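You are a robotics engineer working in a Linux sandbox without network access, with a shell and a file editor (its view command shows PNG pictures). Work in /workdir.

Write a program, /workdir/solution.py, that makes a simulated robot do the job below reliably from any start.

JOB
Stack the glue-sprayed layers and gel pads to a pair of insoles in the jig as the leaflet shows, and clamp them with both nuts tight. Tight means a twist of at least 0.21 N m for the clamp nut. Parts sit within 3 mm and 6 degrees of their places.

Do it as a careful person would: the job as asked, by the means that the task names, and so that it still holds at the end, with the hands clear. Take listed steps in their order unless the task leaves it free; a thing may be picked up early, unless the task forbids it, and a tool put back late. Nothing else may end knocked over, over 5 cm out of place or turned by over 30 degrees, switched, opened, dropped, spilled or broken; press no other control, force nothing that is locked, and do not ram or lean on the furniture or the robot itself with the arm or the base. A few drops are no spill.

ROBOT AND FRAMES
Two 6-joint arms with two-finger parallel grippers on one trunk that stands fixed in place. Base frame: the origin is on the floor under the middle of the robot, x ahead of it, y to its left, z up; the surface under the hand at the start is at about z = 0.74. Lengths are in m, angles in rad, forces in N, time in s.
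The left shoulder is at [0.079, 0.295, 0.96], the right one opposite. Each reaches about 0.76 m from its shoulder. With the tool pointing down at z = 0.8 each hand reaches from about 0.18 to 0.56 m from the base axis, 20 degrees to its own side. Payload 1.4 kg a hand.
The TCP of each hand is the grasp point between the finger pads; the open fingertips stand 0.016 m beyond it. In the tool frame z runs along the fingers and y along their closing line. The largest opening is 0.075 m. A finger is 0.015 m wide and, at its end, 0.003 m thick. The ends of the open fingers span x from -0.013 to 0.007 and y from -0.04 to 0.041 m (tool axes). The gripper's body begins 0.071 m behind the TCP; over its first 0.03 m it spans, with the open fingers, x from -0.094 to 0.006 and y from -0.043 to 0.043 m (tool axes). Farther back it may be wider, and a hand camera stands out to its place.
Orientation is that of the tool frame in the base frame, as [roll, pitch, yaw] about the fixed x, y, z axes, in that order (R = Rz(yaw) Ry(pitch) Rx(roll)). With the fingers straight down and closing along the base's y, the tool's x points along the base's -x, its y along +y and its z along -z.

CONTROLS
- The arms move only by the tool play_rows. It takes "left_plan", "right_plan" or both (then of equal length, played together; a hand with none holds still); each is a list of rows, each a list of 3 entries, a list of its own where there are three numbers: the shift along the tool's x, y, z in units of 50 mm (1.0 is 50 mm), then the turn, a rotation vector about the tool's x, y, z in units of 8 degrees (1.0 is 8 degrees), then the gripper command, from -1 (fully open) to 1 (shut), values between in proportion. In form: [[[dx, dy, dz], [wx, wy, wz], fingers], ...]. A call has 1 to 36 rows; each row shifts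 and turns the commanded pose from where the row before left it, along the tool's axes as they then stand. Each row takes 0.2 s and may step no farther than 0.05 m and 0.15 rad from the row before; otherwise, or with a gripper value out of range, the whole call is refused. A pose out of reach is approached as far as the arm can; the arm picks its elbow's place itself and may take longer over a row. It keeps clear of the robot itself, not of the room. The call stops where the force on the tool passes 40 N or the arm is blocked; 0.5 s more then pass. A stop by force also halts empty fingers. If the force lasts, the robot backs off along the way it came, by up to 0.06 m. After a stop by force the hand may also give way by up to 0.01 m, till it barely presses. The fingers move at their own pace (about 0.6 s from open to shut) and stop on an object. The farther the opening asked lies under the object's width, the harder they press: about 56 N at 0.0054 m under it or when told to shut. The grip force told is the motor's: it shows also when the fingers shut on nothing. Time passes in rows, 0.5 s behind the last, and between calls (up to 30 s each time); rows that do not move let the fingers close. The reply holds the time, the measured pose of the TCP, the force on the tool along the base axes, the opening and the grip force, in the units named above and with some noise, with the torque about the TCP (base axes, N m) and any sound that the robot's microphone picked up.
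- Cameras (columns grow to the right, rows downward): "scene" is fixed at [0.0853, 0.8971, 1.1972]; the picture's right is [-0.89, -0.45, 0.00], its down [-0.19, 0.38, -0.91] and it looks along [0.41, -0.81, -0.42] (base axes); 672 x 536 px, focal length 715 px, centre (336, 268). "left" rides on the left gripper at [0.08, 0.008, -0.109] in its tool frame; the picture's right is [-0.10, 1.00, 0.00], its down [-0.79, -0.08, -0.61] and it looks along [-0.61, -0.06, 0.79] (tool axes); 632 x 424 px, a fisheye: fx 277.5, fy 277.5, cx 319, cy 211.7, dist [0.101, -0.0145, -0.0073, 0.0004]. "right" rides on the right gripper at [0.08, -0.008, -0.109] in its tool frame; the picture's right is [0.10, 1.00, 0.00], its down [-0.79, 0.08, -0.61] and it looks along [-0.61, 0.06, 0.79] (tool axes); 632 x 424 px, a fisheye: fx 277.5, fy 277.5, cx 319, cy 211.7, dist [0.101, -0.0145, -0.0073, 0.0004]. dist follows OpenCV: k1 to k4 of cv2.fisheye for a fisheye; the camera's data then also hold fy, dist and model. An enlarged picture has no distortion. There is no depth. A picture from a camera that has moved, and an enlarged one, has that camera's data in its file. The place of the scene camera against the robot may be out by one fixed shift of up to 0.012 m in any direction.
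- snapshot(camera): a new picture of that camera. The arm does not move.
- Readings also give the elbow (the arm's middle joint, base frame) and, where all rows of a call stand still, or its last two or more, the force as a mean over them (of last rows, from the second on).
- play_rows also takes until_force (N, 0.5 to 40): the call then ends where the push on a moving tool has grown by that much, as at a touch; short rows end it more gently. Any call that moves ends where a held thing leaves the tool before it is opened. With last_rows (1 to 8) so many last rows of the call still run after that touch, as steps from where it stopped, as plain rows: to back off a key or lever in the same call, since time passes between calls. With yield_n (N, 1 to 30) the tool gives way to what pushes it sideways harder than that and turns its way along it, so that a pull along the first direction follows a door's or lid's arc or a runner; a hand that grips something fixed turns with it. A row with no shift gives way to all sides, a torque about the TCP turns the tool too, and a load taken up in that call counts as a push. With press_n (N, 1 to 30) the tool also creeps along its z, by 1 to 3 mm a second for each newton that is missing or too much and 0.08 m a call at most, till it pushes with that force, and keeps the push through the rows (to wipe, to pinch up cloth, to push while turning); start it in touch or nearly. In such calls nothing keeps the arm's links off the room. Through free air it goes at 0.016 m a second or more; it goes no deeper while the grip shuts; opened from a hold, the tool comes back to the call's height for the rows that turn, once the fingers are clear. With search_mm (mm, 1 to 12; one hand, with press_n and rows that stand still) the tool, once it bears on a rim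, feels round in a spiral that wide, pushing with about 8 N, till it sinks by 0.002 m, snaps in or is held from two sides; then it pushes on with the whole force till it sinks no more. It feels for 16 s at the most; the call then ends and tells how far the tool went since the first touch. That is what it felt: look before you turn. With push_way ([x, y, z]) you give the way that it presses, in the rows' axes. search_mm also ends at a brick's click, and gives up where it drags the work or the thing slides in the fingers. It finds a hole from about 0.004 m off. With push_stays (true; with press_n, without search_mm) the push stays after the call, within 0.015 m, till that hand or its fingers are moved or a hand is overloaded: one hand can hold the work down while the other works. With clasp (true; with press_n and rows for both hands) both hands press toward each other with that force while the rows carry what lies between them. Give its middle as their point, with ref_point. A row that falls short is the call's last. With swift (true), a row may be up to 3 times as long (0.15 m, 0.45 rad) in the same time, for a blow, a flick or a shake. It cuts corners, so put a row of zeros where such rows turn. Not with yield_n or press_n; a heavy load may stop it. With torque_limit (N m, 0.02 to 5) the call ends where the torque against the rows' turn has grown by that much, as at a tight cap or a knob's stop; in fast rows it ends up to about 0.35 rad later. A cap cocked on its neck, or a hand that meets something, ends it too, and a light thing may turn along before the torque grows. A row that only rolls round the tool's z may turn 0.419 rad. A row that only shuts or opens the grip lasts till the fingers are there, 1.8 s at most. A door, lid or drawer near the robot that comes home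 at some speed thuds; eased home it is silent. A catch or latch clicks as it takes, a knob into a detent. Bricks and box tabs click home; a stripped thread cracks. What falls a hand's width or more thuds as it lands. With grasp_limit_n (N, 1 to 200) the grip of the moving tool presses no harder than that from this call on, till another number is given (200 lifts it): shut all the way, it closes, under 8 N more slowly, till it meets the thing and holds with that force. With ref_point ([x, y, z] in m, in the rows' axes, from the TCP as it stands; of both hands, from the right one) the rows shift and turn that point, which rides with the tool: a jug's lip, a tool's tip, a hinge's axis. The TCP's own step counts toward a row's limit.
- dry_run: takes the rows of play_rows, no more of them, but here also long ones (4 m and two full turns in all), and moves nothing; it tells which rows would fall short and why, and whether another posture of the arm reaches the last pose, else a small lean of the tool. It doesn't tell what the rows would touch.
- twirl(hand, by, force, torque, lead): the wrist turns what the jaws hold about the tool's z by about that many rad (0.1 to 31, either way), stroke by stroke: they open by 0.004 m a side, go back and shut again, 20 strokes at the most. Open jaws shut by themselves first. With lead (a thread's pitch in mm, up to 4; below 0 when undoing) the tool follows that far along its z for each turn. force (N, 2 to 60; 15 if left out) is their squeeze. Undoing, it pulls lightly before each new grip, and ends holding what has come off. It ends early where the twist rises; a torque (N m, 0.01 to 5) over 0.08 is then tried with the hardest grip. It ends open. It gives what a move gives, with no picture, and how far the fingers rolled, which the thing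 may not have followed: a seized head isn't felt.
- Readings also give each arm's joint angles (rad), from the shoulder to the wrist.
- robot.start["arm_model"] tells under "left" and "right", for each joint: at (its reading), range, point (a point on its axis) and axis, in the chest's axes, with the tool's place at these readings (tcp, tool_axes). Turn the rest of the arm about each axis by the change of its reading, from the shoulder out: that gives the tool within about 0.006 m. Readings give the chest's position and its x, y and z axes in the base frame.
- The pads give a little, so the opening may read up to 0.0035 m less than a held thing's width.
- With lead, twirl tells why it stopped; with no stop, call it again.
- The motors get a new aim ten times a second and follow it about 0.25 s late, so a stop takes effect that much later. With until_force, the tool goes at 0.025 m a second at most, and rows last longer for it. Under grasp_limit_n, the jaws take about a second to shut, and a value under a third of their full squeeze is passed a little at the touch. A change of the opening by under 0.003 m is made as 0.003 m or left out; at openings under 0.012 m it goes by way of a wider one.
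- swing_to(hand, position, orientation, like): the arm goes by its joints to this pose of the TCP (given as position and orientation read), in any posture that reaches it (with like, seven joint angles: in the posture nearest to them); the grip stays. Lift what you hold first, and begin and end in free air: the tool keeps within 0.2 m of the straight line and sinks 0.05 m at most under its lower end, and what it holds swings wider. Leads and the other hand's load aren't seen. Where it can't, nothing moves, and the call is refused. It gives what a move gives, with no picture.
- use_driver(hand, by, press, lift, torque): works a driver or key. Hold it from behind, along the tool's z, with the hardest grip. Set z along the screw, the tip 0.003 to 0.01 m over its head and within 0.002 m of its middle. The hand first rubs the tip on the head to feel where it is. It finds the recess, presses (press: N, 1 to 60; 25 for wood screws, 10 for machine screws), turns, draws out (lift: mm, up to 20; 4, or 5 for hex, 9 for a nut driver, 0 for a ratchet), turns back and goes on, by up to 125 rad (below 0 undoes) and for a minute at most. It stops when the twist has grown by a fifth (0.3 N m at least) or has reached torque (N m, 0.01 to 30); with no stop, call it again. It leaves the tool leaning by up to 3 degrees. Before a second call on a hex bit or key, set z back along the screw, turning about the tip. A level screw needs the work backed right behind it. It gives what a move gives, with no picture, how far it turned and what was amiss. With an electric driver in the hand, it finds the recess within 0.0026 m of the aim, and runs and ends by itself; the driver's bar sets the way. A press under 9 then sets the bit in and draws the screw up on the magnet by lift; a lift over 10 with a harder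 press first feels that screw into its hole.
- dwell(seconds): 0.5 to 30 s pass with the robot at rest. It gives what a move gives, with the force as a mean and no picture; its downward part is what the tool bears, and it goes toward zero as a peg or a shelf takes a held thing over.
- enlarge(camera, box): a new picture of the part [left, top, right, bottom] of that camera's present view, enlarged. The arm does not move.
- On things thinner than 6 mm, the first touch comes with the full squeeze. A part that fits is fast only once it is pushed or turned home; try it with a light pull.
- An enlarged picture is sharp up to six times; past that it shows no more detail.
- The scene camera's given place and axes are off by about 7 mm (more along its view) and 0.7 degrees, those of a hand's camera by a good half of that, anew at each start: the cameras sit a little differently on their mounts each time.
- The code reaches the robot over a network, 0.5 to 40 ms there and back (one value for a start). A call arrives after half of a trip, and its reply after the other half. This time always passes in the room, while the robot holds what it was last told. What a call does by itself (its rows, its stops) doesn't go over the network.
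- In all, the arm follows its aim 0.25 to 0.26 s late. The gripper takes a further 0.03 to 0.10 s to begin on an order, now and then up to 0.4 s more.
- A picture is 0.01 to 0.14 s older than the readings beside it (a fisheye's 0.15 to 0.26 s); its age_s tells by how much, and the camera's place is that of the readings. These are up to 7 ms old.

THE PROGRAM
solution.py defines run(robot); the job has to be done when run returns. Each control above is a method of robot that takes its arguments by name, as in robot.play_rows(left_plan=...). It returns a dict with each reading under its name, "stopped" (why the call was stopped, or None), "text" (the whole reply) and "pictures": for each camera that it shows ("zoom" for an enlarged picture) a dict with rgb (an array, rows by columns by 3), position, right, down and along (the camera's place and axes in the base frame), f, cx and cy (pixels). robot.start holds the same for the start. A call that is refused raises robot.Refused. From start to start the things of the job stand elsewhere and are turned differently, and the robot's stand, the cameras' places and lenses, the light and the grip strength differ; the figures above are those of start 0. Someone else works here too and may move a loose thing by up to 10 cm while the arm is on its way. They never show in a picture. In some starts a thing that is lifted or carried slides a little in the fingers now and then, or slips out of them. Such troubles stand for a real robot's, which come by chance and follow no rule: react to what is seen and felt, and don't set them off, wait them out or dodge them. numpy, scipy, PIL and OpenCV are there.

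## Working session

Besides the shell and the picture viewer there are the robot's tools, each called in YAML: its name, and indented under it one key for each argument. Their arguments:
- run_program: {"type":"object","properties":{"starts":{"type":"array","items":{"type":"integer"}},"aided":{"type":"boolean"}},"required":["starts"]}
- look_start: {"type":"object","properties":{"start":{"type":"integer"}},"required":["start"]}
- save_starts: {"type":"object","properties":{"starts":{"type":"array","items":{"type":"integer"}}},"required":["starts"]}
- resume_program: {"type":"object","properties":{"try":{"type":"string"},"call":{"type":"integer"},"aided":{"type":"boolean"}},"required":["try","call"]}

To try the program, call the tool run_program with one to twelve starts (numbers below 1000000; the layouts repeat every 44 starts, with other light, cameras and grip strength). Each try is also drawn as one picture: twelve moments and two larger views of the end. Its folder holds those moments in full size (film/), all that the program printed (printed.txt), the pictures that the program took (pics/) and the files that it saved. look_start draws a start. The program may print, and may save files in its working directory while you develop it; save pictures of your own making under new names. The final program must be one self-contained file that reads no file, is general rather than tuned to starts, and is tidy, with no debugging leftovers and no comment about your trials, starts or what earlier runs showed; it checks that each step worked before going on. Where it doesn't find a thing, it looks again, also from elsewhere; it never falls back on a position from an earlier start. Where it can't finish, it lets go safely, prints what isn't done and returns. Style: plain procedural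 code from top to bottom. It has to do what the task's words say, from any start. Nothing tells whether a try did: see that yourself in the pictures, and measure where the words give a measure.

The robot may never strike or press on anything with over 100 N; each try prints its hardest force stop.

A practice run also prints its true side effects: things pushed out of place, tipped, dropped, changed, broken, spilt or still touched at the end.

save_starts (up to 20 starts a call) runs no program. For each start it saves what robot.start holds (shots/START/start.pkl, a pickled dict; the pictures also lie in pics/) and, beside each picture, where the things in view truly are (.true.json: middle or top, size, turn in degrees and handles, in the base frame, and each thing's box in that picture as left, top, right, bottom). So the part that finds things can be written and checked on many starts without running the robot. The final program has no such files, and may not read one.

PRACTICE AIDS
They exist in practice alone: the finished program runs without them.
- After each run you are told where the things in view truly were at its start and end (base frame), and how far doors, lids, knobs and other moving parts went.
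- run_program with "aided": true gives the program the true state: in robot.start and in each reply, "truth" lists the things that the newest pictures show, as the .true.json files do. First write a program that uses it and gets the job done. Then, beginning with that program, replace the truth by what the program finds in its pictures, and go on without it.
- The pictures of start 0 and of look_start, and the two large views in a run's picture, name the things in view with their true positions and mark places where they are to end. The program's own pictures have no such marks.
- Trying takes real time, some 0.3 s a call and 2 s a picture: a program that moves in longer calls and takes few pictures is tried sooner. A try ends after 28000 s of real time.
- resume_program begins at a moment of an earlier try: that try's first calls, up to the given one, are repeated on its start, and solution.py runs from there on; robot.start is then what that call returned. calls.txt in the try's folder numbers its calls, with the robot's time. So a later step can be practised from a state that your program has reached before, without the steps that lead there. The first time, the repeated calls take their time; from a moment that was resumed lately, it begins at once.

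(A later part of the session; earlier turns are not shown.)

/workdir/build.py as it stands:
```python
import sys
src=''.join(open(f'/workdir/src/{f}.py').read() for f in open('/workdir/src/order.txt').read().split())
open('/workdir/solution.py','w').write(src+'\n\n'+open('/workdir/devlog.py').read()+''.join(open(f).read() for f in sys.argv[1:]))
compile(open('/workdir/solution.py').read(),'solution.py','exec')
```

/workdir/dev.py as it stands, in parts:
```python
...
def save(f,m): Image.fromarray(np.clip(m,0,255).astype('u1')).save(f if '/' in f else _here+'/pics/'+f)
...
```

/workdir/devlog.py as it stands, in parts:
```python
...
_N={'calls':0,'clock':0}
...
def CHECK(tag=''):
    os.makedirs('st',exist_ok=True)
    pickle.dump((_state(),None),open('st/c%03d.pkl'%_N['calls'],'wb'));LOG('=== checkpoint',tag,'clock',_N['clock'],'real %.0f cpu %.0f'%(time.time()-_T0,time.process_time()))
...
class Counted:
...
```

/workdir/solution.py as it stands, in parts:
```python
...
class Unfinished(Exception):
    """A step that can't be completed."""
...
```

run_program:
  starts: [100,101,104,105,108,111,115,121,127,129,132,138]

```text
start 100: the program ran to its end; ended at 1639 s after 868 calls; force stops 0; side effects: none; picture: runs/060_start100/film.png
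truly, at the start (base frame, m): lay-up jig middle [0.595, -0.04, 0.772], turned -90.0 degrees; left-foot fibre board middle [0.627, 0.172, 0.758], turned -87.0 degrees; left-foot cut-out foam layer middle [0.621, 0.271, 0.759], turned -87.0 degrees; left-foot top cover middle [0.615, 0.371, 0.758], turned -87.0 degrees; left-foot press block middle [0.462, 0.207, 0.756], turned 3.0 degrees; heel gel pad middle [0.486, 0.383, 0.758], turned -87.0 degrees; arch gel pad middle [0.418, 0.389, 0.758], turned -87.0 degrees; ball gel pad middle [0.415, 0.339, 0.758], turned -87.0 degrees; toe gel pad middle [0.486, 0.336, 0.758], turned -87.0 degrees; right-foot fibre board middle [0.601, -0.255, 0.758], turned -87.0 degrees; right-foot cut-out foam layer middle [0.606, -0.355, 0.759], turned -87.0 degrees; right-foot top cover middle [0.61, -0.455, 0.758], turned -87.0 degrees; right-foot press block middle [0.441, -0.307, 0.756], turned -177.0 degrees; heel gel pad middle [0.483, -0.48, 0.758], turned -87.0 degrees; arch gel pad middle [0.415, -0.493, 0.758], turned -87.0 degrees; ball gel pad middle [0.408, -0.443, 0.758], turned -87.0 degrees
truly, at the end (base frame, m): lay-up jig middle [0.581, -0.042, 0.772], turned -90.0 degrees; left-foot fibre board middle [0.581, 0.01, 0.755], turned -90.0 degrees; left-foot cut-out foam layer middle [0.581, 0.011, 0.759], turned -90.0 degrees; left-foot top cover middle [0.582, 0.011, 0.763], turned -90.0 degrees; left-foot press block middle [0.581, 0.01, 0.772], turned -90.0 degrees; right-foot fibre board middle [0.581, -0.095, 0.755], turned -90.0 degrees; right-foot cut-out foam layer middle [0.581, -0.095, 0.759], turned -91.0 degrees; right-foot top cover middle [0.581, -0.095, 0.763], turned -90.0 degrees; right-foot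 press block middle [0.581, -0.094, 0.772], turned -90.0 degrees; clamp bar middle [0.582, -0.042, 0.783], turned -90.0 degrees; clamp nut middle [0.582, 0.061, 0.795], turned 172.0 degrees; clamp nut middle [0.581, -0.145, 0.794], turned -10.0 degrees; left-foot layer board middle [0.555, 0.262, 0.748], turned -87.0 degrees; right-foot layer board middle [0.539, -0.352, 0.748], turned -87.0 degrees; work t-shirt middle [0.753, 0.581, 0.788], its own corners (two of the hem, then the upper outer ends) [[0.761, 0.487, 0.748], [0.733, 0.592, 0.746], [0.882, 0.501, 0.756], [0.693, 0.512, 0.745]], the middle of its top edge [0.785, 0.692, 0.748], 12% lying open
Trying again: the bar isn't where it was
The insoles are laid up and both nuts are tight.
Sliding the jig: stopped in row 3 (left hand): the arm was blocked; the commanded pose is now the measured one

start 101: the program ran to its end; ended at 1503 s after 813 calls; force stops 0; side effects: none; picture: runs/060_start101/film.png
truly, at the start (base frame, m): lay-up jig middle [0.495, 0.01, 0.772], turned -90.0 degrees; left-foot fibre board middle [0.517, 0.208, 0.758], turned -89.0 degrees; left-foot cut-out foam layer middle [0.516, 0.308, 0.759], turned -89.0 degrees; left-foot top cover middle [0.515, 0.408, 0.758], turned -89.0 degrees; left-foot press block middle [0.354, 0.251, 0.756], turned 1.0 degrees; heel gel pad middle [0.386, 0.426, 0.758], turned -89.0 degrees; arch gel pad middle [0.318, 0.435, 0.758], turned -89.0 degrees; ball gel pad middle [0.313, 0.385, 0.758], turned -89.0 degrees; toe gel pad middle [0.384, 0.379, 0.758], turned -89.0 degrees; right-foot fibre board middle [0.511, -0.189, 0.758], turned -90.0 degrees; right-foot cut-out foam layer middle [0.511, -0.289, 0.759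], turned -90.0 degrees; right-foot top cover middle [0.51, -0.389, 0.758], turned -90.0 degrees; right-foot press block middle [0.348, -0.232, 0.756], turned 180.0 degrees; heel gel pad middle [0.381, -0.407, 0.758], turned -90.0 degrees; arch gel pad middle [0.313, -0.417, 0.758], turned -90.0 degrees; ball gel pad middle [0.309, -0.367, 0.758], turned -90.0 degrees
truly, at the end (base frame, m): lay-up jig middle [0.495, 0.01, 0.772], turned -90.0 degrees; left-foot fibre board middle [0.495, 0.062, 0.755], turned -90.0 degrees; left-foot cut-out foam layer middle [0.495, 0.062, 0.759], turned -90.0 degrees; left-foot top cover middle [0.496, 0.062, 0.763], turned -90.0 degrees; left-foot press block middle [0.494, 0.062, 0.772], turned -90.0 degrees; right-foot fibre board middle [0.494, -0.043, 0.755], turned -91.0 degrees; right-foot cut-out foam layer middle [0.494, -0.043, 0.759], turned -91.0 degrees; right-foot top cover middle [0.495, -0.042, 0.763], turned -90.0 degrees; right-foot press block middle [0.494, -0.042, 0.772], turned -90.0 degrees; clamp bar middle [0.495, 0.01, 0.783], turned -90.0 degrees; clamp nut middle [0.495, 0.113, 0.795], turned -68.0 degrees; clamp nut middle [0.495, -0.093, 0.795], turned -171.0 degrees; right-foot layer board middle [0.444, -0.283, 0.748], turned -90.0 degrees; left-foot layer board middle [0.449, 0.301, 0.748], turned -89.0 degrees; work t-shirt middle [0.653, 0.631, 0.788], its own corners (two of the hem, then the upper outer ends) [[0.661, 0.537, 0.748], [0.634, 0.642, 0.746], [0.782, 0.551, 0.756], [0.593, 0.563, 0.745]], the middle of its top edge [0.685, 0.742, 0.748], 12% lying open
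The insoles are laid up and both nuts are tight.

start 104: the program ran to its end; ended at 1898 s after 1020 calls; force stops 0; side effects: none; picture: runs/060_start104/film.png
truly, at the start (base frame, m): lay-up jig middle [0.576, 0.01, 0.772], turned 176.0 degrees; left-foot fibre board middle [0.616, 0.214, 0.758], turned -90.0 degrees; left-foot cut-out foam layer middle [0.616, 0.314, 0.759], turned -90.0 degrees; left-foot top cover middle [0.617, 0.414, 0.758], turned -90.0 degrees; left-foot press block middle [0.453, 0.259, 0.756], turned 0.0 degrees; heel gel pad middle [0.489, 0.434, 0.758], turned -90.0 degrees; arch gel pad middle [0.421, 0.444, 0.758], turned -90.0 degrees; ball gel pad middle [0.415, 0.394, 0.758], turned -90.0 degrees; toe gel pad middle [0.485, 0.387, 0.758], turned -90.0 degrees; right-foot fibre board middle [0.621, -0.191, 0.758], turned -90.0 degrees; right-foot cut-out foam layer middle [0.621, -0.291, 0.759], turned -90.0 degrees; right-foot top cover middle [0.621, -0.391, 0.758], turned -90.0 degrees; right-foot press block middle [0.459, -0.236, 0.756], turned 180.0 degrees; heel gel pad middle [0.493, -0.41, 0.758], turned -90.0 degrees; arch gel pad middle [0.425, -0.42, 0.758], turned -90.0 degrees; ball gel pad middle [0.42, -0.37, 0.758], turned -90.0 degrees
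truly, at the end (base frame, m): lay-up jig middle [0.409, 0.007, 0.771], turned 174.0 degrees; left-foot fibre board middle [0.46, 0.0, 0.755], turned 175.0 degrees; left-foot cut-out foam layer middle [0.461, 0.002, 0.759], turned 174.0 degrees; left-foot top cover middle [0.461, 0.002, 0.763], turned 174.0 degrees; left-foot press block middle [0.462, 0.002, 0.771], turned 174.0 degrees; right-foot fibre board middle [0.356, 0.011, 0.754], turned 175.0 degrees; right-foot cut-out foam layer middle [0.357, 0.011, 0.757], turned 174.0 degrees; right-foot top cover middle [0.358, 0.012, 0.761], turned 174.0 degrees; right-foot press block middle [0.357, 0.012, 0.77], turned 174.0 degrees; clamp bar middle [0.408, 0.007, 0.782], turned 174.0 degrees; clamp nut middle [0.306, 0.018, 0.792], turned -179.0 degrees; clamp nut middle [0.511, -0.004, 0.795], turned -21.0 degrees; right-foot layer board middle [0.555, -0.285, 0.748], turned -90.0 degrees; left-foot layer board middle [0.55, 0.308, 0.748], turned -90.0 degrees; mailer front wall middle [0.506, 0.01, 0.413], turned to 0.0 degrees (shut 90.0, open 0.0)
truly, parts that move: mailer front wall turns from 90 (shut) to 0 (open) degrees: 0 at the start, 0 to 0 on the way, 0 at the end
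Trying again: the bar hasn't gone down over the stud
The insoles are laid up and both nuts are tight.
Trying again: the arm fell short of a pose
Trying again: the arm fell short of a pose
Trying again: the arm fell short of a pose
Trying again: the arm fell short of a pose
Trying again: the arm fell short of a pose
Trying again: the arm fell short of a pose
Trying again: the arm fell short of a pose
Trying again: the arm fell short of a pose
Trying again: the arm fell short of a pose
Trying again: the arm fell short of a pose
Not done: the jig isn't in place
The left hand isn't clear yet: the arm fell short of a pose
The left hand isn't clear yet: the arm fell short of a pose

start 105: the program ran to its end; ended at 604 s after 246 calls; force stops 0; side effects: none; picture: runs/060_start105/film.png
truly, at the start (base frame, m): lay-up jig middle [0.645, -0.04, 0.772], turned -90.0 degrees; left-foot fibre board middle [0.69, 0.173, 0.758], turned -87.0 degrees; left-foot cut-out foam layer middle [0.686, 0.273, 0.759], turned -87.0 degrees; left-foot top cover middle [0.681, 0.373, 0.758], turned -87.0 degrees; left-foot press block middle [0.526, 0.21, 0.756], turned 3.0 degrees; heel gel pad middle [0.552, 0.386, 0.758], turned -87.0 degrees; arch gel pad middle [0.484, 0.393, 0.758], turned -87.0 degrees; ball gel pad middle [0.481, 0.343, 0.758], turned -87.0 degrees; toe gel pad middle [0.551, 0.339, 0.758], turned -87.0 degrees; right-foot fibre board middle [0.671, -0.241, 0.758], turned -90.0 degrees; right-foot cut-out foam layer middle [0.671, -0.341, 0.759], turned -90.0 degrees; right-foot top cover middle [0.671, -0.441, 0.758], turned -90.0 degrees; right-foot press block middle [0.509, -0.286, 0.756], turned 180.0 degrees; heel gel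 pad middle [0.543, -0.46, 0.758], turned -90.0 degrees; arch gel pad middle [0.475, -0.47, 0.758], turned -90.0 degrees; ball gel pad middle [0.47, -0.42, 0.758], turned -90.0 degrees
truly, at the end (base frame, m): lay-up jig middle [0.514, -0.032, 0.772], turned -91.0 degrees; left-foot fibre board middle [0.513, 0.021, 0.755], turned -90.0 degrees; left-foot cut-out foam layer middle [0.686, 0.273, 0.759], turned -87.0 degrees; left-foot top cover middle [0.681, 0.373, 0.758], turned -87.0 degrees; left-foot press block middle [0.526, 0.21, 0.756], turned 3.0 degrees; heel gel pad middle [0.552, 0.386, 0.758], turned -87.0 degrees; arch gel pad middle [0.484, 0.393, 0.758], turned -87.0 degrees; ball gel pad middle [0.481, 0.343, 0.758], turned -87.0 degrees; toe gel pad middle [0.551, 0.339, 0.758], turned -87.0 degrees; right-foot fibre board middle [0.515, -0.086, 0.755], turned -90.0 degrees; right-foot cut-out foam layer middle [0.671, -0.341, 0.759], turned -90.0 degrees; right-foot top cover middle [0.671, -0.441, 0.758], turned -90.0 degrees; right-foot press block middle [0.509, -0.286, 0.756], turned 180.0 degrees; heel gel pad middle [0.543, -0.46, 0.758], turned -90.0 degrees; arch gel pad middle [0.475, -0.47, 0.758], turned -90.0 degrees; ball gel pad middle [0.47, -0.42, 0.758], turned -90.0 degrees
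Trying again: the right board doesn't lie flat in its nest
Trying again: the right board isn't where it was
Trying again: the right board isn't where it was
Trying again: the right board isn't where it was
Trying again: the right board isn't where it was
Trying again: the right board isn't where it was
Trying again: the right board isn't where it was
Trying again: stopped in row 4 (right hand): the held thing left the tool; the commanded pose is now the measured one
Trying again: the right board isn't where it was
Trying again: the right board isn't where it was
Not done: the right board isn't in place

start 108: the program ran to its end; ended at 2362 s after 1188 calls; force stops 0; side effects: none; picture: runs/060_start108/film.png
truly, at the start (base frame, m): lay-up jig middle [0.465, -0.09, 0.772], turned 91.0 degrees; left-foot fibre board middle [0.522, 0.127, 0.758], turned -87.0 degrees; left-foot cut-out foam layer middle [0.517, 0.226, 0.759], turned -87.0 degrees; left-foot top cover middle [0.511, 0.326, 0.758], turned -87.0 degrees; left-foot press block middle [0.357, 0.162, 0.756], turned 3.0 degrees; heel gel pad middle [0.382, 0.338, 0.758], turned -87.0 degrees; arch gel pad middle [0.314, 0.345, 0.758], turned -87.0 degrees; ball gel pad middle [0.311, 0.294, 0.758], turned -87.0 degrees; toe gel pad middle [0.382, 0.291, 0.758], turned -87.0 degrees; right-foot fibre board middle [0.506, -0.31, 0.758], turned -91.0 degrees; right-foot cut-out foam layer middle [0.504, -0.41, 0.759], turned -91.0 degrees; right-foot top cover middle [0.502, -0.51, 0.758], turned -91.0 degrees; right-foot press block middle [0.342, -0.352, 0.756], turned 179.0 degrees; heel gel pad middle [0.373, -0.527, 0.758], turned -91.0 degrees; arch gel pad middle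 [0.305, -0.536, 0.758], turned -91.0 degrees; ball gel pad middle [0.301, -0.485, 0.758], turned -91.0 degrees
truly, at the end (base frame, m): lay-up jig middle [0.337, -0.092, 0.771], turned 90.0 degrees; left-foot fibre board middle [0.338, -0.145, 0.754], turned 90.0 degrees; left-foot cut-out foam layer middle [0.336, -0.144, 0.758], turned 90.0 degrees; left-foot top cover middle [0.336, -0.144, 0.762], turned 90.0 degrees; left-foot press block middle [0.338, -0.145, 0.771], turned 90.0 degrees; right-foot fibre board middle [0.336, -0.041, 0.754], turned 90.0 degrees; right-foot cut-out foam layer middle [0.336, -0.04, 0.758], turned 91.0 degrees; right-foot top cover middle [0.336, -0.041, 0.762], turned 90.0 degrees; right-foot press block middle [0.338, -0.04, 0.771], turned 90.0 degrees; clamp bar middle [0.336, -0.092, 0.782], turned -90.0 degrees; clamp nut middle [0.336, 0.011, 0.794], turned -113.0 degrees; clamp nut middle [0.336, -0.195, 0.794], turned 71.0 degrees; left-foot layer board middle [0.451, 0.217, 0.748], turned -87.0 degrees; right-foot layer board middle [0.438, -0.403, 0.748], turned -91.0 degrees; work t-shirt middle [0.653, 0.531, 0.788], its own corners (two of the hem, then the upper outer ends) [[0.661, 0.437, 0.748], [0.633, 0.542, 0.746], [0.782, 0.451, 0.756], [0.593, 0.463, 0.745]], the middle of its top edge [0.685, 0.642, 0.748], 12% lying open
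Trying again: the left block doesn't lie flat in its nest
Trying again: the left block doesn't lie flat in its nest
Trying again: the left block isn't where it was
Trying again: the left block isn't where it was
Trying again: the bar doesn't lie on the blocks
Trying again: the fingers missed the bar
Trying again: the bar doesn't lie on the blocks
The insoles are laid up and both nuts are tight.
Sliding the jig: stopped in row 9 (right hand): the arm was blocked; the commanded pose is now the measured one
Trying again: the arm fell short of a pose
Sliding the jig: stopped in row 9 (right hand): the held thing left the tool; the commanded pose is now the measured one
Trying again: the jig hasn't come along
Sliding the jig: stopped in row 7 (right hand): the held thing left the tool; the commanded pose is now the measured one
Trying again: the jig hasn't come along
Sliding the jig: stopped in row 6 (right hand): the held thing left the tool; the commanded pose is now the measured one
Trying again: the jig hasn't come along
Sliding the jig: stopped in row 5 (right hand): the held thing left the tool; the commanded pose is now the measured one
Trying again: the jig hasn't come along
Sliding the jig: stopped in row 6 (right hand): the held thing left the tool; the commanded pose is now the measured one
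Trying again: the jig hasn't come along
Sliding the jig: stopped in row 5 (right hand): the held thing left the tool; the commanded pose is now the measured one
Trying again: the jig hasn't come along
Sliding the jig: stopped in row 5 (right hand): the held thing left the tool; the commanded pose is now the measured one
Trying again: the jig hasn't come along
Sliding the jig: stopped in row 6 (right hand): the held thing left the tool; the commanded pose is now the measured one
Trying again: the jig hasn't come along
Sliding the jig: stopped in row 7 (right hand): the held thing left the tool; the commanded pose is now the measured one
Trying again: the jig hasn't come along
Not done: the jig isn't in place

start 111: the program ran to its end; ended at 1487 s after 794 calls; force stops 0; side effects: none; picture: runs/060_start111/film.png
truly, at the start (base frame, m): lay-up jig middle [0.545, 0.06, 0.772], turned -90.0 degrees; left-foot fibre board middle [0.581, 0.27, 0.758], turned -87.0 degrees; left-foot cut-out foam layer middle [0.576, 0.37, 0.759], turned -87.0 degrees; left-foot top cover middle [0.572, 0.47, 0.758], turned -87.0 degrees; left-foot press block middle [0.416, 0.307, 0.756], turned 3.0 degrees; heel gel pad middle [0.442, 0.483, 0.758], turned -87.0 degrees; arch gel pad middle [0.374, 0.49, 0.758], turned -87.0 degrees; ball gel pad middle [0.371, 0.44, 0.758], turned -87.0 degrees; toe gel pad middle [0.442, 0.436, 0.758], turned -87.0 degrees; right-foot fibre board middle [0.571, -0.152, 0.758], turned -93.0 degrees; right-foot cut-out foam layer middle [0.566, -0.252, 0.759], turned -93.0 degrees; right-foot top cover middle [0.561, -0.352, 0.758], turned -93.0 degrees; right-foot press block middle [0.406, -0.188, 0.756], turned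 177.0 degrees; heel gel pad middle [0.431, -0.364, 0.758], turned -93.0 degrees; arch gel pad middle [0.363, -0.371, 0.758], turned -93.0 degrees; ball gel pad middle [0.361, -0.32, 0.758], turned -93.0 degrees
truly, at the end (base frame, m): lay-up jig middle [0.533, 0.059, 0.772], turned -89.0 degrees; left-foot fibre board middle [0.532, 0.111, 0.755], turned -89.0 degrees; left-foot cut-out foam layer middle [0.532, 0.112, 0.759], turned -89.0 degrees; left-foot top cover middle [0.533, 0.111, 0.763], turned -89.0 degrees; left-foot press block middle [0.533, 0.111, 0.772], turned -89.0 degrees; right-foot fibre board middle [0.533, 0.007, 0.755], turned -90.0 degrees; right-foot cut-out foam layer middle [0.533, 0.006, 0.759], turned -90.0 degrees; right-foot top cover middle [0.534, 0.006, 0.763], turned -89.0 degrees; right-foot press block middle [0.535, 0.007, 0.772], turned -89.0 degrees; clamp bar middle [0.533, 0.06, 0.783], turned -90.0 degrees; clamp nut middle [0.532, 0.162, 0.795], turned 137.0 degrees; clamp nut middle [0.535, -0.044, 0.795], turned -123.0 degrees; right-foot layer board middle [0.5, -0.242, 0.748], turned -93.0 degrees; left-foot layer board middle [0.51, 0.361, 0.748], turned -87.0 degrees; work t-shirt middle [0.702, 0.682, 0.788], its own corners (two of the hem, then the upper outer ends) [[0.711, 0.588, 0.748], [0.683, 0.692, 0.746], [0.831, 0.601, 0.756], [0.643, 0.613, 0.745]], the middle of its top edge [0.735, 0.792, 0.748], 12% lying open
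The insoles are laid up and both nuts are tight.
Sliding the jig: stopped in row 3 (left hand): the arm was blocked; the commanded pose is now the measured one

start 115: the program ran to its end; ended at 1527 s after 819 calls; force stops 0; side effects: none; picture: runs/060_start115/film.png
truly, at the start (base frame, m): lay-up jig middle [0.595, -0.09, 0.772], turned -90.0 degrees; left-foot fibre board middle [0.625, 0.133, 0.758], turned -85.0 degrees; left-foot cut-out foam layer middle [0.617, 0.233, 0.759], turned -85.0 degrees; left-foot top cover middle [0.609, 0.333, 0.758], turned -85.0 degrees; left-foot press block middle [0.459, 0.164, 0.756], turned 5.0 degrees; heel gel pad middle [0.479, 0.341, 0.758], turned -85.0 degrees; arch gel pad middle [0.41, 0.346, 0.758], turned -85.0 degrees; ball gel pad middle [0.41, 0.295, 0.758], turned -85.0 degrees; toe gel pad middle [0.48, 0.294, 0.758], turned -85.0 degrees; right-foot fibre board middle [0.618, -0.293, 0.758], turned -90.0 degrees; right-foot cut-out foam layer middle [0.618, -0.393, 0.759], turned -90.0 degrees; right-foot top cover middle [0.618, -0.493, 0.758], turned -90.0 degrees; right-foot press block middle [0.455, -0.337, 0.756], turned 180.0 degrees; heel gel pad middle [0.489, -0.512, 0.758], turned -90.0 degrees; arch gel pad middle [0.421, -0.521, 0.758], turned -90.0 degrees; ball gel pad middle [0.416, -0.471, 0.758], turned -90.0 degrees
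truly, at the end (base frame, m): lay-up jig middle [0.581, -0.092, 0.772], turned -91.0 degrees; left-foot fibre board middle [0.581, -0.039, 0.755], turned -90.0 degrees; left-foot cut-out foam layer middle [0.581, -0.039, 0.759], turned -90.0 degrees; left-foot top cover middle [0.581, -0.039, 0.763], turned -91.0 degrees; left-foot press block middle [0.583, -0.039, 0.772], turned -91.0 degrees; right-foot fibre board middle [0.58, -0.144, 0.755], turned -91.0 degrees; right-foot cut-out foam layer middle [0.58, -0.144, 0.759], turned -91.0 degrees; right-foot top cover middle [0.58, -0.144, 0.763], turned -90.0 degrees; right-foot press block middle [0.581, -0.143, 0.772], turned -91.0 degrees; clamp bar middle [0.581, -0.092, 0.783], turned -91.0 degrees; clamp nut middle [0.582, 0.011, 0.795], turned 87.0 degrees; clamp nut middle [0.58, -0.195, 0.795], turned -157.0 degrees; left-foot layer board middle [0.551, 0.222, 0.748], turned -85.0 degrees; right-foot layer board middle [0.551, -0.387, 0.748], turned -90.0 degrees; work t-shirt middle [0.753, 0.531, 0.788], its own corners (two of the hem, then the upper outer ends) [[0.761, 0.437, 0.748], [0.733, 0.542, 0.746], [0.882, 0.451, 0.756], [0.693, 0.462, 0.745]], the middle of its top edge [0.785, 0.642, 0.748], 12% lying open
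The insoles are laid up and both nuts are tight.
Sliding the jig: stopped in row 3 (left hand): the arm was blocked; the commanded pose is now the measured one

start 121: the program ran to its end; ended at 1614 s after 874 calls; force stops 0; side effects: none; picture: runs/060_start121/film.png
truly, at the start (base frame, m): lay-up jig middle [0.645, -0.04, 0.772], turned -90.0 degrees; left-foot fibre board middle [0.699, 0.163, 0.758], turned -89.0 degrees; left-foot cut-out foam layer middle [0.698, 0.263, 0.759], turned -89.0 degrees; left-foot top cover middle [0.696, 0.363, 0.758], turned -89.0 degrees; left-foot press block middle [0.536, 0.205, 0.756], turned 1.0 degrees; heel gel pad middle [0.568, 0.38, 0.758], turned -89.0 degrees; arch gel pad middle [0.499, 0.389, 0.758], turned -89.0 degrees; ball gel pad middle [0.495, 0.339, 0.758], turned -89.0 degrees; toe gel pad middle [0.565, 0.333, 0.758], turned -89.0 degrees; right-foot fibre board middle [0.672, -0.257, 0.758], turned -89.0 degrees; right-foot cut-out foam layer middle [0.673, -0.357, 0.759], turned -89.0 degrees; right-foot top cover middle [0.674, -0.457, 0.758], turned -89.0 degrees; right-foot press block middle [0.509, -0.303, 0.756], turned -179.0 degrees; heel gel pad middle [0.545, -0.478, 0.758], turned -89.0 degrees; arch gel pad middle [0.478, -0.488, 0.758], turned -89.0 degrees; ball gel pad middle [0.472, -0.438, 0.758], turned -89.0 degrees
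truly, at the end (base frame, m): lay-up jig middle [0.631, -0.042, 0.772], turned -89.0 degrees; left-foot fibre board middle [0.631, 0.011, 0.755], turned -89.0 degrees; left-foot cut-out foam layer middle [0.629, 0.011, 0.759], turned -89.0 degrees; left-foot top cover middle [0.629, 0.011, 0.763], turned -89.0 degrees; left-foot press block middle [0.631, 0.012, 0.772], turned -90.0 degrees; right-foot fibre board middle [0.632, -0.094, 0.755], turned -90.0 degrees; right-foot cut-out foam layer middle [0.631, -0.094, 0.759], turned -90.0 degrees; right-foot top cover middle [0.634, -0.094, 0.763], turned -89.0 degrees; right-foot press block middle [0.633, -0.095, 0.772], turned -89.0 degrees; clamp bar middle [0.631, -0.041, 0.783], turned -89.0 degrees; clamp nut middle [0.629, 0.061, 0.795], turned -158.0 degrees; clamp nut middle [0.633, -0.145, 0.795], turned -95.0 degrees; right-foot layer board middle [0.606, -0.352, 0.748], turned -89.0 degrees; left-foot layer board middle [0.631, 0.256, 0.748], turned -89.0 degrees; work t-shirt middle [0.803, 0.581, 0.788], its own corners (two of the hem, then the upper outer ends) [[0.811, 0.487, 0.748], [0.783, 0.592, 0.746], [0.932, 0.501, 0.756], [0.743, 0.512, 0.745]], the middle of its top edge [0.835, 0.692, 0.748], 12% lying open; lay-up leaflet middle [0.919, -0.146, 0.873], turned -90.0 degrees
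The insoles are laid up and both nuts are tight.

start 127: the program ran to its end; ended at 1550 s after 815 calls; force stops 0; side effects: none; picture: runs/060_start127/film.png
truly, at the start (base frame, m): lay-up jig middle [0.595, -0.04, 0.772], turned -90.0 degrees; left-foot fibre board middle [0.624, 0.165, 0.758], turned -88.0 degrees; left-foot cut-out foam layer middle [0.621, 0.265, 0.759], turned -88.0 degrees; left-foot top cover middle [0.617, 0.365, 0.758], turned -88.0 degrees; left-foot press block middle [0.46, 0.204, 0.756], turned 2.0 degrees; heel gel pad middle [0.488, 0.38, 0.758], turned -88.0 degrees; arch gel pad middle [0.42, 0.387, 0.758], turned -88.0 degrees; ball gel pad middle [0.417, 0.337, 0.758], turned -88.0 degrees; toe gel pad middle [0.487, 0.333, 0.758], turned -88.0 degrees; right-foot fibre board middle [0.601, -0.244, 0.758], turned -89.0 degrees; right-foot cut-out foam layer middle [0.603, -0.344, 0.759], turned -89.0 degrees; right-foot top cover middle [0.605, -0.444, 0.758], turned -89.0 degrees; right-foot press block middle [0.439, -0.292, 0.756], turned -179.0 degrees; heel gel pad middle [0.477, -0.466, 0.758], turned -89.0 degrees; arch gel pad middle [0.409, -0.477, 0.758], turned -89.0 degrees; ball gel pad middle [0.403, -0.427, 0.758], turned -89.0 degrees
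truly, at the end (base frame, m): lay-up jig middle [0.582, -0.038, 0.772], turned -91.0 degrees; left-foot fibre board middle [0.582, 0.014, 0.755], turned -91.0 degrees; left-foot cut-out foam layer middle [0.582, 0.014, 0.759], turned -91.0 degrees; left-foot top cover middle [0.583, 0.013, 0.763], turned -91.0 degrees; left-foot press block middle [0.583, 0.013, 0.772], turned -91.0 degrees; right-foot fibre board middle [0.581, -0.089, 0.755], turned -92.0 degrees; right-foot cut-out foam layer middle [0.581, -0.09, 0.759], turned -92.0 degrees; right-foot top cover middle [0.582, -0.091, 0.763], turned -91.0 degrees; right-foot press block middle [0.58, -0.09, 0.772], turned -91.0 degrees; clamp bar middle [0.581, -0.038, 0.783], turned -92.0 degrees; clamp nut middle [0.584, 0.065, 0.795], turned 173.0 degrees; clamp nut middle [0.579, -0.141, 0.794], turned 43.0 degrees; left-foot layer board middle [0.555, 0.257, 0.748], turned -88.0 degrees; right-foot layer board middle [0.536, -0.339, 0.748], turned -89.0 degrees; work t-shirt middle [0.753, 0.581, 0.788], its own corners (two of the hem, then the upper outer ends) [[0.761, 0.487, 0.748], [0.733, 0.592, 0.746], [0.882, 0.501, 0.756], [0.693, 0.512, 0.745]], the middle of its top edge [0.785, 0.692, 0.748], 12% lying open
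Trying again: stopped in row 8 (right hand): the held thing left the tool; the commanded pose is now the measured one
The insoles are laid up and both nuts are tight.
Sliding the jig: stopped in row 3 (left hand): the arm was blocked; the commanded pose is now the measured one

start 129: the program ran to its end; ended at 1535 s after 827 calls; force stops 0; side effects: none; picture: runs/060_start129/film.png
truly, at the start (base frame, m): lay-up jig middle [0.545, -0.04, 0.772], turned -90.0 degrees; left-foot fibre board middle [0.572, 0.161, 0.758], turned -90.0 degrees; left-foot cut-out foam layer middle [0.572, 0.261, 0.759], turned -90.0 degrees; left-foot top cover middle [0.572, 0.361, 0.758], turned -90.0 degrees; left-foot press block middle [0.409, 0.205, 0.756], turned 0.0 degrees; heel gel pad middle [0.443, 0.38, 0.758], turned -90.0 degrees; arch gel pad middle [0.375, 0.39, 0.758], turned -90.0 degrees; ball gel pad middle [0.37, 0.34, 0.758], turned -90.0 degrees; toe gel pad middle [0.44, 0.333, 0.758], turned -90.0 degrees; right-foot fibre board middle [0.556, -0.246, 0.758], turned -89.0 degrees; right-foot cut-out foam layer middle [0.558, -0.346, 0.759], turned -89.0 degrees; right-foot top cover middle [0.56, -0.446, 0.758], turned -89.0 degrees; right-foot press block middle [0.394, -0.294, 0.756], turned -179.0 degrees; heel gel pad middle [0.432, -0.468, 0.758], turned -89.0 degrees; arch gel pad middle [0.364, -0.479, 0.758], turned -89.0 degrees; ball gel pad middle [0.358, -0.429, 0.758], turned -89.0 degrees
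truly, at the end (base frame, m): lay-up jig middle [0.533, -0.039, 0.772], turned -89.0 degrees; left-foot fibre board middle [0.531, 0.013, 0.755], turned -89.0 degrees; left-foot cut-out foam layer middle [0.531, 0.013, 0.759], turned -89.0 degrees; left-foot top cover middle [0.532, 0.012, 0.763], turned -90.0 degrees; left-foot press block middle [0.532, 0.012, 0.772], turned -89.0 degrees; right-foot fibre board middle [0.533, -0.091, 0.755], turned -89.0 degrees; right-foot cut-out foam layer middle [0.533, -0.092, 0.759], turned -90.0 degrees; right-foot top cover middle [0.534, -0.092, 0.763], turned -90.0 degrees; right-foot press block middle [0.534, -0.093, 0.772], turned -89.0 degrees; clamp bar middle [0.533, -0.039, 0.783], turned -90.0 degrees; clamp nut middle [0.532, 0.064, 0.795], turned -64.0 degrees; clamp nut middle [0.534, -0.142, 0.794], turned 34.0 degrees; left-foot layer board middle [0.505, 0.255, 0.748], turned -90.0 degrees; right-foot layer board middle [0.491, -0.342, 0.748], turned -89.0 degrees; work t-shirt middle [0.703, 0.581, 0.788], its own corners (two of the hem, then the upper outer ends) [[0.711, 0.487, 0.748], [0.683, 0.592, 0.746], [0.832, 0.501, 0.756], [0.643, 0.513, 0.745]], the middle of its top edge [0.735, 0.692, 0.748], 12% lying open
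The insoles are laid up and both nuts are tight.

start 132: the program ran to its end; ended at 1613 s after 848 calls; force stops 0; side effects: none; picture: runs/060_start132/film.png
truly, at the start (base frame, m): lay-up jig middle [0.545, 0.06, 0.772], turned -90.0 degrees; left-foot fibre board middle [0.565, 0.264, 0.758], turned -88.0 degrees; left-foot cut-out foam layer middle [0.561, 0.364, 0.759], turned -88.0 degrees; left-foot top cover middle [0.557, 0.464, 0.758], turned -88.0 degrees; left-foot press block middle [0.401, 0.302, 0.756], turned 2.0 degrees; heel gel pad middle [0.428, 0.477, 0.758], turned -88.0 degrees; arch gel pad middle [0.36, 0.485, 0.758], turned -88.0 degrees; ball gel pad middle [0.357, 0.435, 0.758], turned -88.0 degrees; toe gel pad middle [0.427, 0.43, 0.758], turned -88.0 degrees; right-foot fibre board middle [0.571, -0.141, 0.758], turned -90.0 degrees; right-foot cut-out foam layer middle [0.571, -0.241, 0.759], turned -90.0 degrees; right-foot top cover middle [0.571, -0.341, 0.758], turned -90.0 degrees; right-foot press block middle [0.391, -0.177, 0.756], turned -170.0 degrees; heel gel pad middle [0.443, -0.36, 0.758], turned -90.0 degrees; arch gel pad middle [0.375, -0.37, 0.758], turned -90.0 degrees; ball gel pad middle [0.37, -0.32, 0.758], turned -90.0 degrees
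truly, at the end (base frame, m): lay-up jig middle [0.531, 0.059, 0.772], turned -92.0 degrees; left-foot fibre board middle [0.531, 0.111, 0.755], turned -92.0 degrees; left-foot cut-out foam layer middle [0.531, 0.112, 0.759], turned -91.0 degrees; left-foot top cover middle [0.532, 0.111, 0.763], turned -92.0 degrees; left-foot press block middle [0.532, 0.111, 0.772], turned -91.0 degrees; right-foot fibre board middle [0.53, 0.008, 0.755], turned -92.0 degrees; right-foot cut-out foam layer middle [0.53, 0.008, 0.759], turned -92.0 degrees; right-foot top cover middle [0.53, 0.008, 0.763], turned -92.0 degrees; right-foot press block middle [0.529, 0.007, 0.772], turned -91.0 degrees; clamp bar middle [0.53, 0.059, 0.783], turned -92.0 degrees; clamp nut middle [0.534, 0.162, 0.795], turned -129.0 degrees; clamp nut middle [0.528, -0.044, 0.795], turned -68.0 degrees; right-foot layer board middle [0.505, -0.235, 0.748], turned -90.0 degrees; left-foot layer board middle [0.495, 0.355, 0.748], turned -88.0 degrees; work t-shirt middle [0.703, 0.681, 0.788], its own corners (two of the hem, then the upper outer ends) [[0.711, 0.587, 0.748], [0.684, 0.692, 0.746], [0.832, 0.601, 0.756], [0.643, 0.613, 0.745]], the middle of its top edge [0.735, 0.792, 0.748], 12% lying open
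Trying again: the fingers missed the right block
The insoles are laid up and both nuts are tight.
Sliding the jig: stopped in row 3 (right hand): the arm was blocked; the commanded pose is now the measured one

start 138: the program ran to its end; ended at 1516 s after 792 calls; force stops 0; side effects: none; picture: runs/060_start138/film.png
truly, at the start (base frame, m): lay-up jig middle [0.595, -0.09, 0.772], turned -90.0 degrees; left-foot fibre board middle [0.628, 0.117, 0.758], turned -87.0 degrees; left-foot cut-out foam layer middle [0.624, 0.217, 0.759], turned -87.0 degrees; left-foot top cover middle [0.619, 0.317, 0.758], turned -87.0 degrees; left-foot press block middle [0.464, 0.154, 0.756], turned 3.0 degrees; heel gel pad middle [0.49, 0.33, 0.758], turned -87.0 degrees; arch gel pad middle [0.421, 0.337, 0.758], turned -87.0 degrees; ball gel pad middle [0.419, 0.286, 0.758], turned -87.0 degrees; toe gel pad middle [0.489, 0.283, 0.758], turned -87.0 degrees; right-foot fibre board middle [0.621, -0.291, 0.758], turned -90.0 degrees; right-foot cut-out foam layer middle [0.621, -0.391, 0.759], turned -90.0 degrees; right-foot top cover middle [0.621, -0.491, 0.758], turned -90.0 degrees; right-foot press block middle [0.459, -0.336, 0.756], turned 180.0 degrees; heel gel pad middle [0.493, -0.51, 0.758], turned -90.0 degrees; arch gel pad middle [0.425, -0.52, 0.758], turned -90.0 degrees; ball gel pad middle [0.42, -0.47, 0.758], turned -90.0 degrees
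truly, at the end (base frame, m): lay-up jig middle [0.582, -0.092, 0.772], turned -90.0 degrees; left-foot fibre board middle [0.582, -0.039, 0.755], turned -91.0 degrees; left-foot cut-out foam layer middle [0.581, -0.039, 0.759], turned -90.0 degrees; left-foot top cover middle [0.582, -0.039, 0.763], turned -91.0 degrees; left-foot press block middle [0.582, -0.04, 0.772], turned -91.0 degrees; right-foot fibre board middle [0.58, -0.145, 0.755], turned -91.0 degrees; right-foot cut-out foam layer middle [0.58, -0.145, 0.759], turned -91.0 degrees; right-foot top cover middle [0.581, -0.144, 0.763], turned -90.0 degrees; right-foot press block middle [0.582, -0.144, 0.772], turned -90.0 degrees; clamp bar middle [0.581, -0.091, 0.783], turned -90.0 degrees; clamp nut middle [0.582, 0.011, 0.795], turned -107.0 degrees; clamp nut middle [0.581, -0.195, 0.795], turned -139.0 degrees; left-foot layer board middle [0.557, 0.208, 0.748], turned -87.0 degrees; right-foot layer board middle [0.555, -0.385, 0.748], turned -90.0 degrees; work t-shirt middle [0.753, 0.531, 0.788], its own corners (two of the hem, then the upper outer ends) [[0.761, 0.437, 0.748], [0.733, 0.542, 0.746], [0.882, 0.451, 0.756], [0.693, 0.462, 0.745]], the middle of its top edge [0.785, 0.642, 0.748], 12% lying open; orange box middle [0.515, 0.285, 0.429], turned -90.0 degrees
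The insoles are laid up and both nuts are tight.
```

```bash
cd /workdir; ls runs/060_start105/pics | grep png | tr '\n' ' '; cat sv.py | head -30; tail -60 runs/060_start104/calls.txt | cut -c1-150
```

```text
000_left.png 000_right.png 000_scene.png 002_left.png 003_right.png 005_left.png 008_right.png 010_zoom.png 011_left.png 013_zoom.png 014_right.png 017_zoom.png 018_left.png 019_zoom.png 020_right.png 023_left.png 024_right.png 027_left.png 028_right.png 031_left.png 032_right.png 037_left.png 040_left.png 041_zoom.png 044_left.png 045_zoom.png 050_right.png 053_right.png 054_zoom.png 057_right.png 058_zoom.png 061_right.png 068_right.png 073_right.png 078_right.png 081_right.png 083_right.png 086_right.png 093_right.png 101_left.png 107_right.png 130_left.png 134_left.png 140_left.png 142_left.png 146_left.png 150_right.png 156_right.png 164_right.png 168_right.png 172_right.png 175_right.png 177_right.png 180_right.png 185_right.png 187_right.png 190_right.png 192_right.png 198_right.png 200_right.png 202_right.png 205_right.png 210_right.png 212_right.png 215_right.png 217_right.png 222_right.png 225_right.png 227_right.png 229_right.png 235_right.png 237_right.png 239_right.png 242_right.png 247_right.png 249_right.png 251_right.png 254_right.png 264_right.png 266_right.png 269_right.png 271_right.png 276_right.png 278_right.png 281_right.png 283_right.png from dev import *
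import dev
run=sys.argv[1];run=run if '/' in run else glob.glob('runs/*'+run)[-1]
cols,scale=int(sys.argv[2]),float(sys.argv[3]);ims=[]
for a in sys.argv[4:]:
    raw=a.endswith('r');k=int(a.rstrip('r'))
    v=RESTORE(f'{run}/st/v{k:03d}.pkl');m=cv2.resize((255*(v['rgb']/255)**0.75).astype('u1'),None,fx=scale,fy=scale,interpolation=cv2.INTER_CUBIC) if raw else overlay(v,None,scale)
    cv2.putText(m,str(k),(5,20),0,0.7,(255,255,0),2);ims.append(m)
save('a.png',tile(ims,cols))
961 1804.1 s dwell
962 1805.4 s play_rows
963 1806.2 s swing_to
964 1810.1 s play_rows
965 1810.9 s swing_to
966 1813.0 s play_rows
967 1815.3 s play_rows
968 1815.8 s snapshot
969 1817.9 s play_rows
970 1819.2 s play_rows
971 1820.0 s swing_to
972 1822.5 s play_rows
973 1824.0 s dwell
974 1825.4 s play_rows
975 1826.1 s swing_to
976 1829.9 s play_rows
977 1830.6 s swing_to
978 1832.8 s play_rows
979 1835.2 s play_rows
980 1835.6 s snapshot
981 1837.9 s play_rows
982 1839.1 s play_rows
983 1840.2 s play_rows
984 1841.5 s play_rows
985 1842.3 s swing_to
986 1844.9 s play_rows
987 1846.4 s dwell
988 1847.7 s play_rows
989 1848.5 s swing_to
990 1852.2 s play_rows
991 1853.0 s swing_to
992 1855.2 s play_rows
993 1857.3 s play_rows
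994 1857.7 s snapshot
995 1860.0 s play_rows
996 1861.3 s play_rows
997 1862.1 s swing_to
998 1864.8 s play_rows
999 1866.3 s dwell
1000 1867.6 s play_rows
1001 1868.4 s swing_to
1002 1872.1 s play_rows
1003 1872.9 s swing_to
1004 1875.0 s play_rows
1005 1877.4 s play_rows
1006 1877.8 s snapshot
1007 1880.1 s play_rows
1008 1881.5 s play_rows
1009 1882.3 s swing_to
1010 1884.8 s play_rows
1011 1886.3 s dwell
1012 1887.7 s play_rows
1013 1888.4 s swing_to
1014 1889.2 s play_rows
1015 1890.7 s dwell
1016 1891.4 s swing_to
1017 1892.2 s play_rows
1018 1893.7 s dwell
1019 1894.5 s swing_to
1020 1898.4 s play_rows
```

View /workdir/runs/060_start105/film.png

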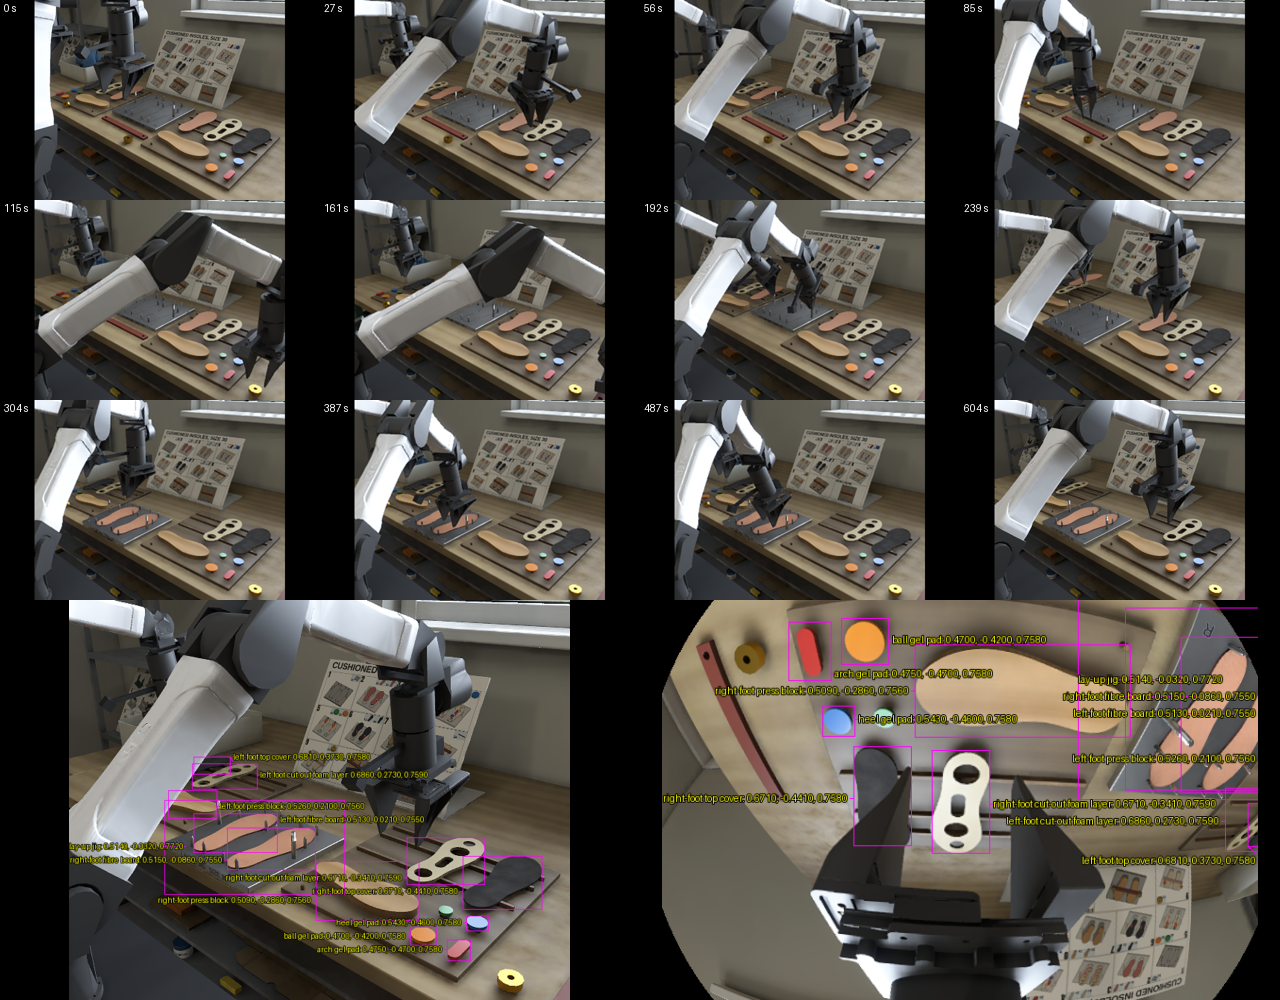

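View /workdir/runs/060_start104/film.png

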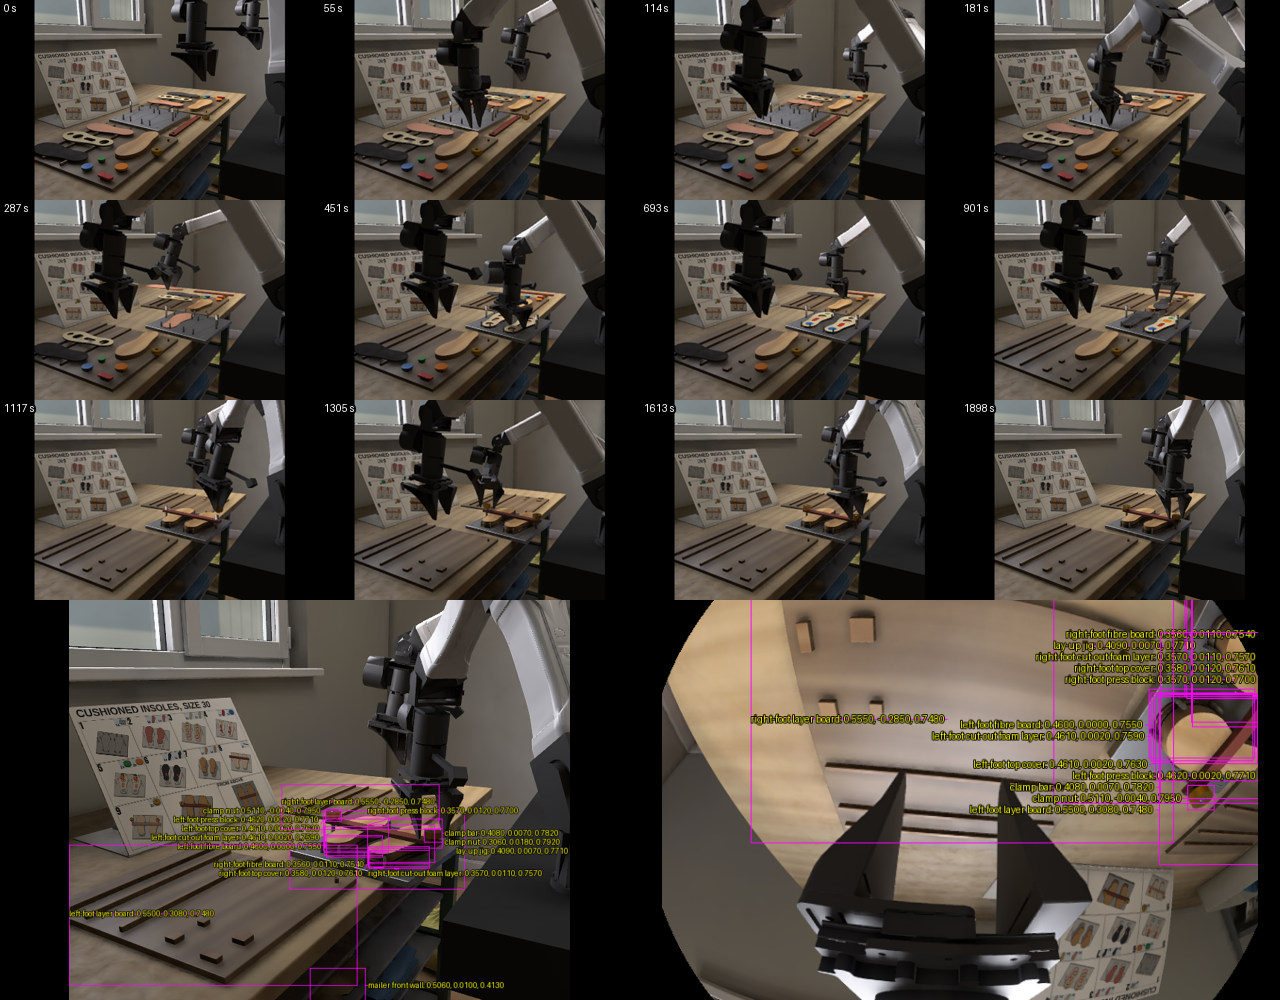

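```bash
cd /workdir && python - <<'E'
from PIL import Image
import numpy as np
fs=['146_left','168_right','172_right','180_right']
ims=[Image.open(f'runs/060_start105/pics/{f}.png').convert('RGB') for f in fs]
w,h=ims[0].size
m=Image.new('RGB',(2*w,2*h))
for k,a in enumerate(ims): m.paste(a,(k%2*w,k//2*h))
m.save('pics/a.png')
E
grep -n "" runs/060_start105/calls.txt | sed -n 135,165p; cat > exp/r2.py <<'E'
_run=run
class Stop(BaseException): pass
_do=do
def do(robot,step,hand,name):
    if name=='left foam': raise Unfinished('stop')
    _do(robot,step,hand,name)
_recover=recover
_cnt=[0]
def recover(robot):
    if _N['calls']>185 and not _cnt[0]: _cnt[0]=1;raise Unfinished('stop')
    _recover(robot)
def run(robot):
    _run(Counted(robot));CHECK('end')
E
cp solution.py /tmp/final060.py; rm -rf /tmp/src060; cp -r src /tmp/src060; python build.py exp/r2.py
```

```text
135:135 287.1 s play_rows
136:136 288.4 s play_rows
137:137 291.0 s play_rows
138:138 291.4 s snapshot
139:139 293.2 s dwell
140:140 293.9 s swing_to
141:141 297.7 s play_rows
142:142 298.1 s snapshot
143:143 304.4 s play_rows
144:144 304.8 s snapshot
145:145 309.9 s play_rows
146:146 310.3 s snapshot
147:147 321.2 s play_rows
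148:148 321.6 s snapshot
149:149 323.5 s dwell
150:150 324.3 s swing_to
151:151 326.7 s play_rows
152:152 330.2 s play_rows
153:153 330.7 s snapshot
154:154 336.9 s play_rows
155:155 337.4 s snapshot
156:156 342.3 s play_rows
157:157 342.7 s snapshot
158:158 353.3 s play_rows
159:159 353.8 s snapshot
160:160 355.8 s dwell
161:161 356.6 s swing_to
162:162 358.9 s play_rows
163:163 362.7 s play_rows
164:164 363.1 s snapshot
165:165 369.3 s play_rows
```

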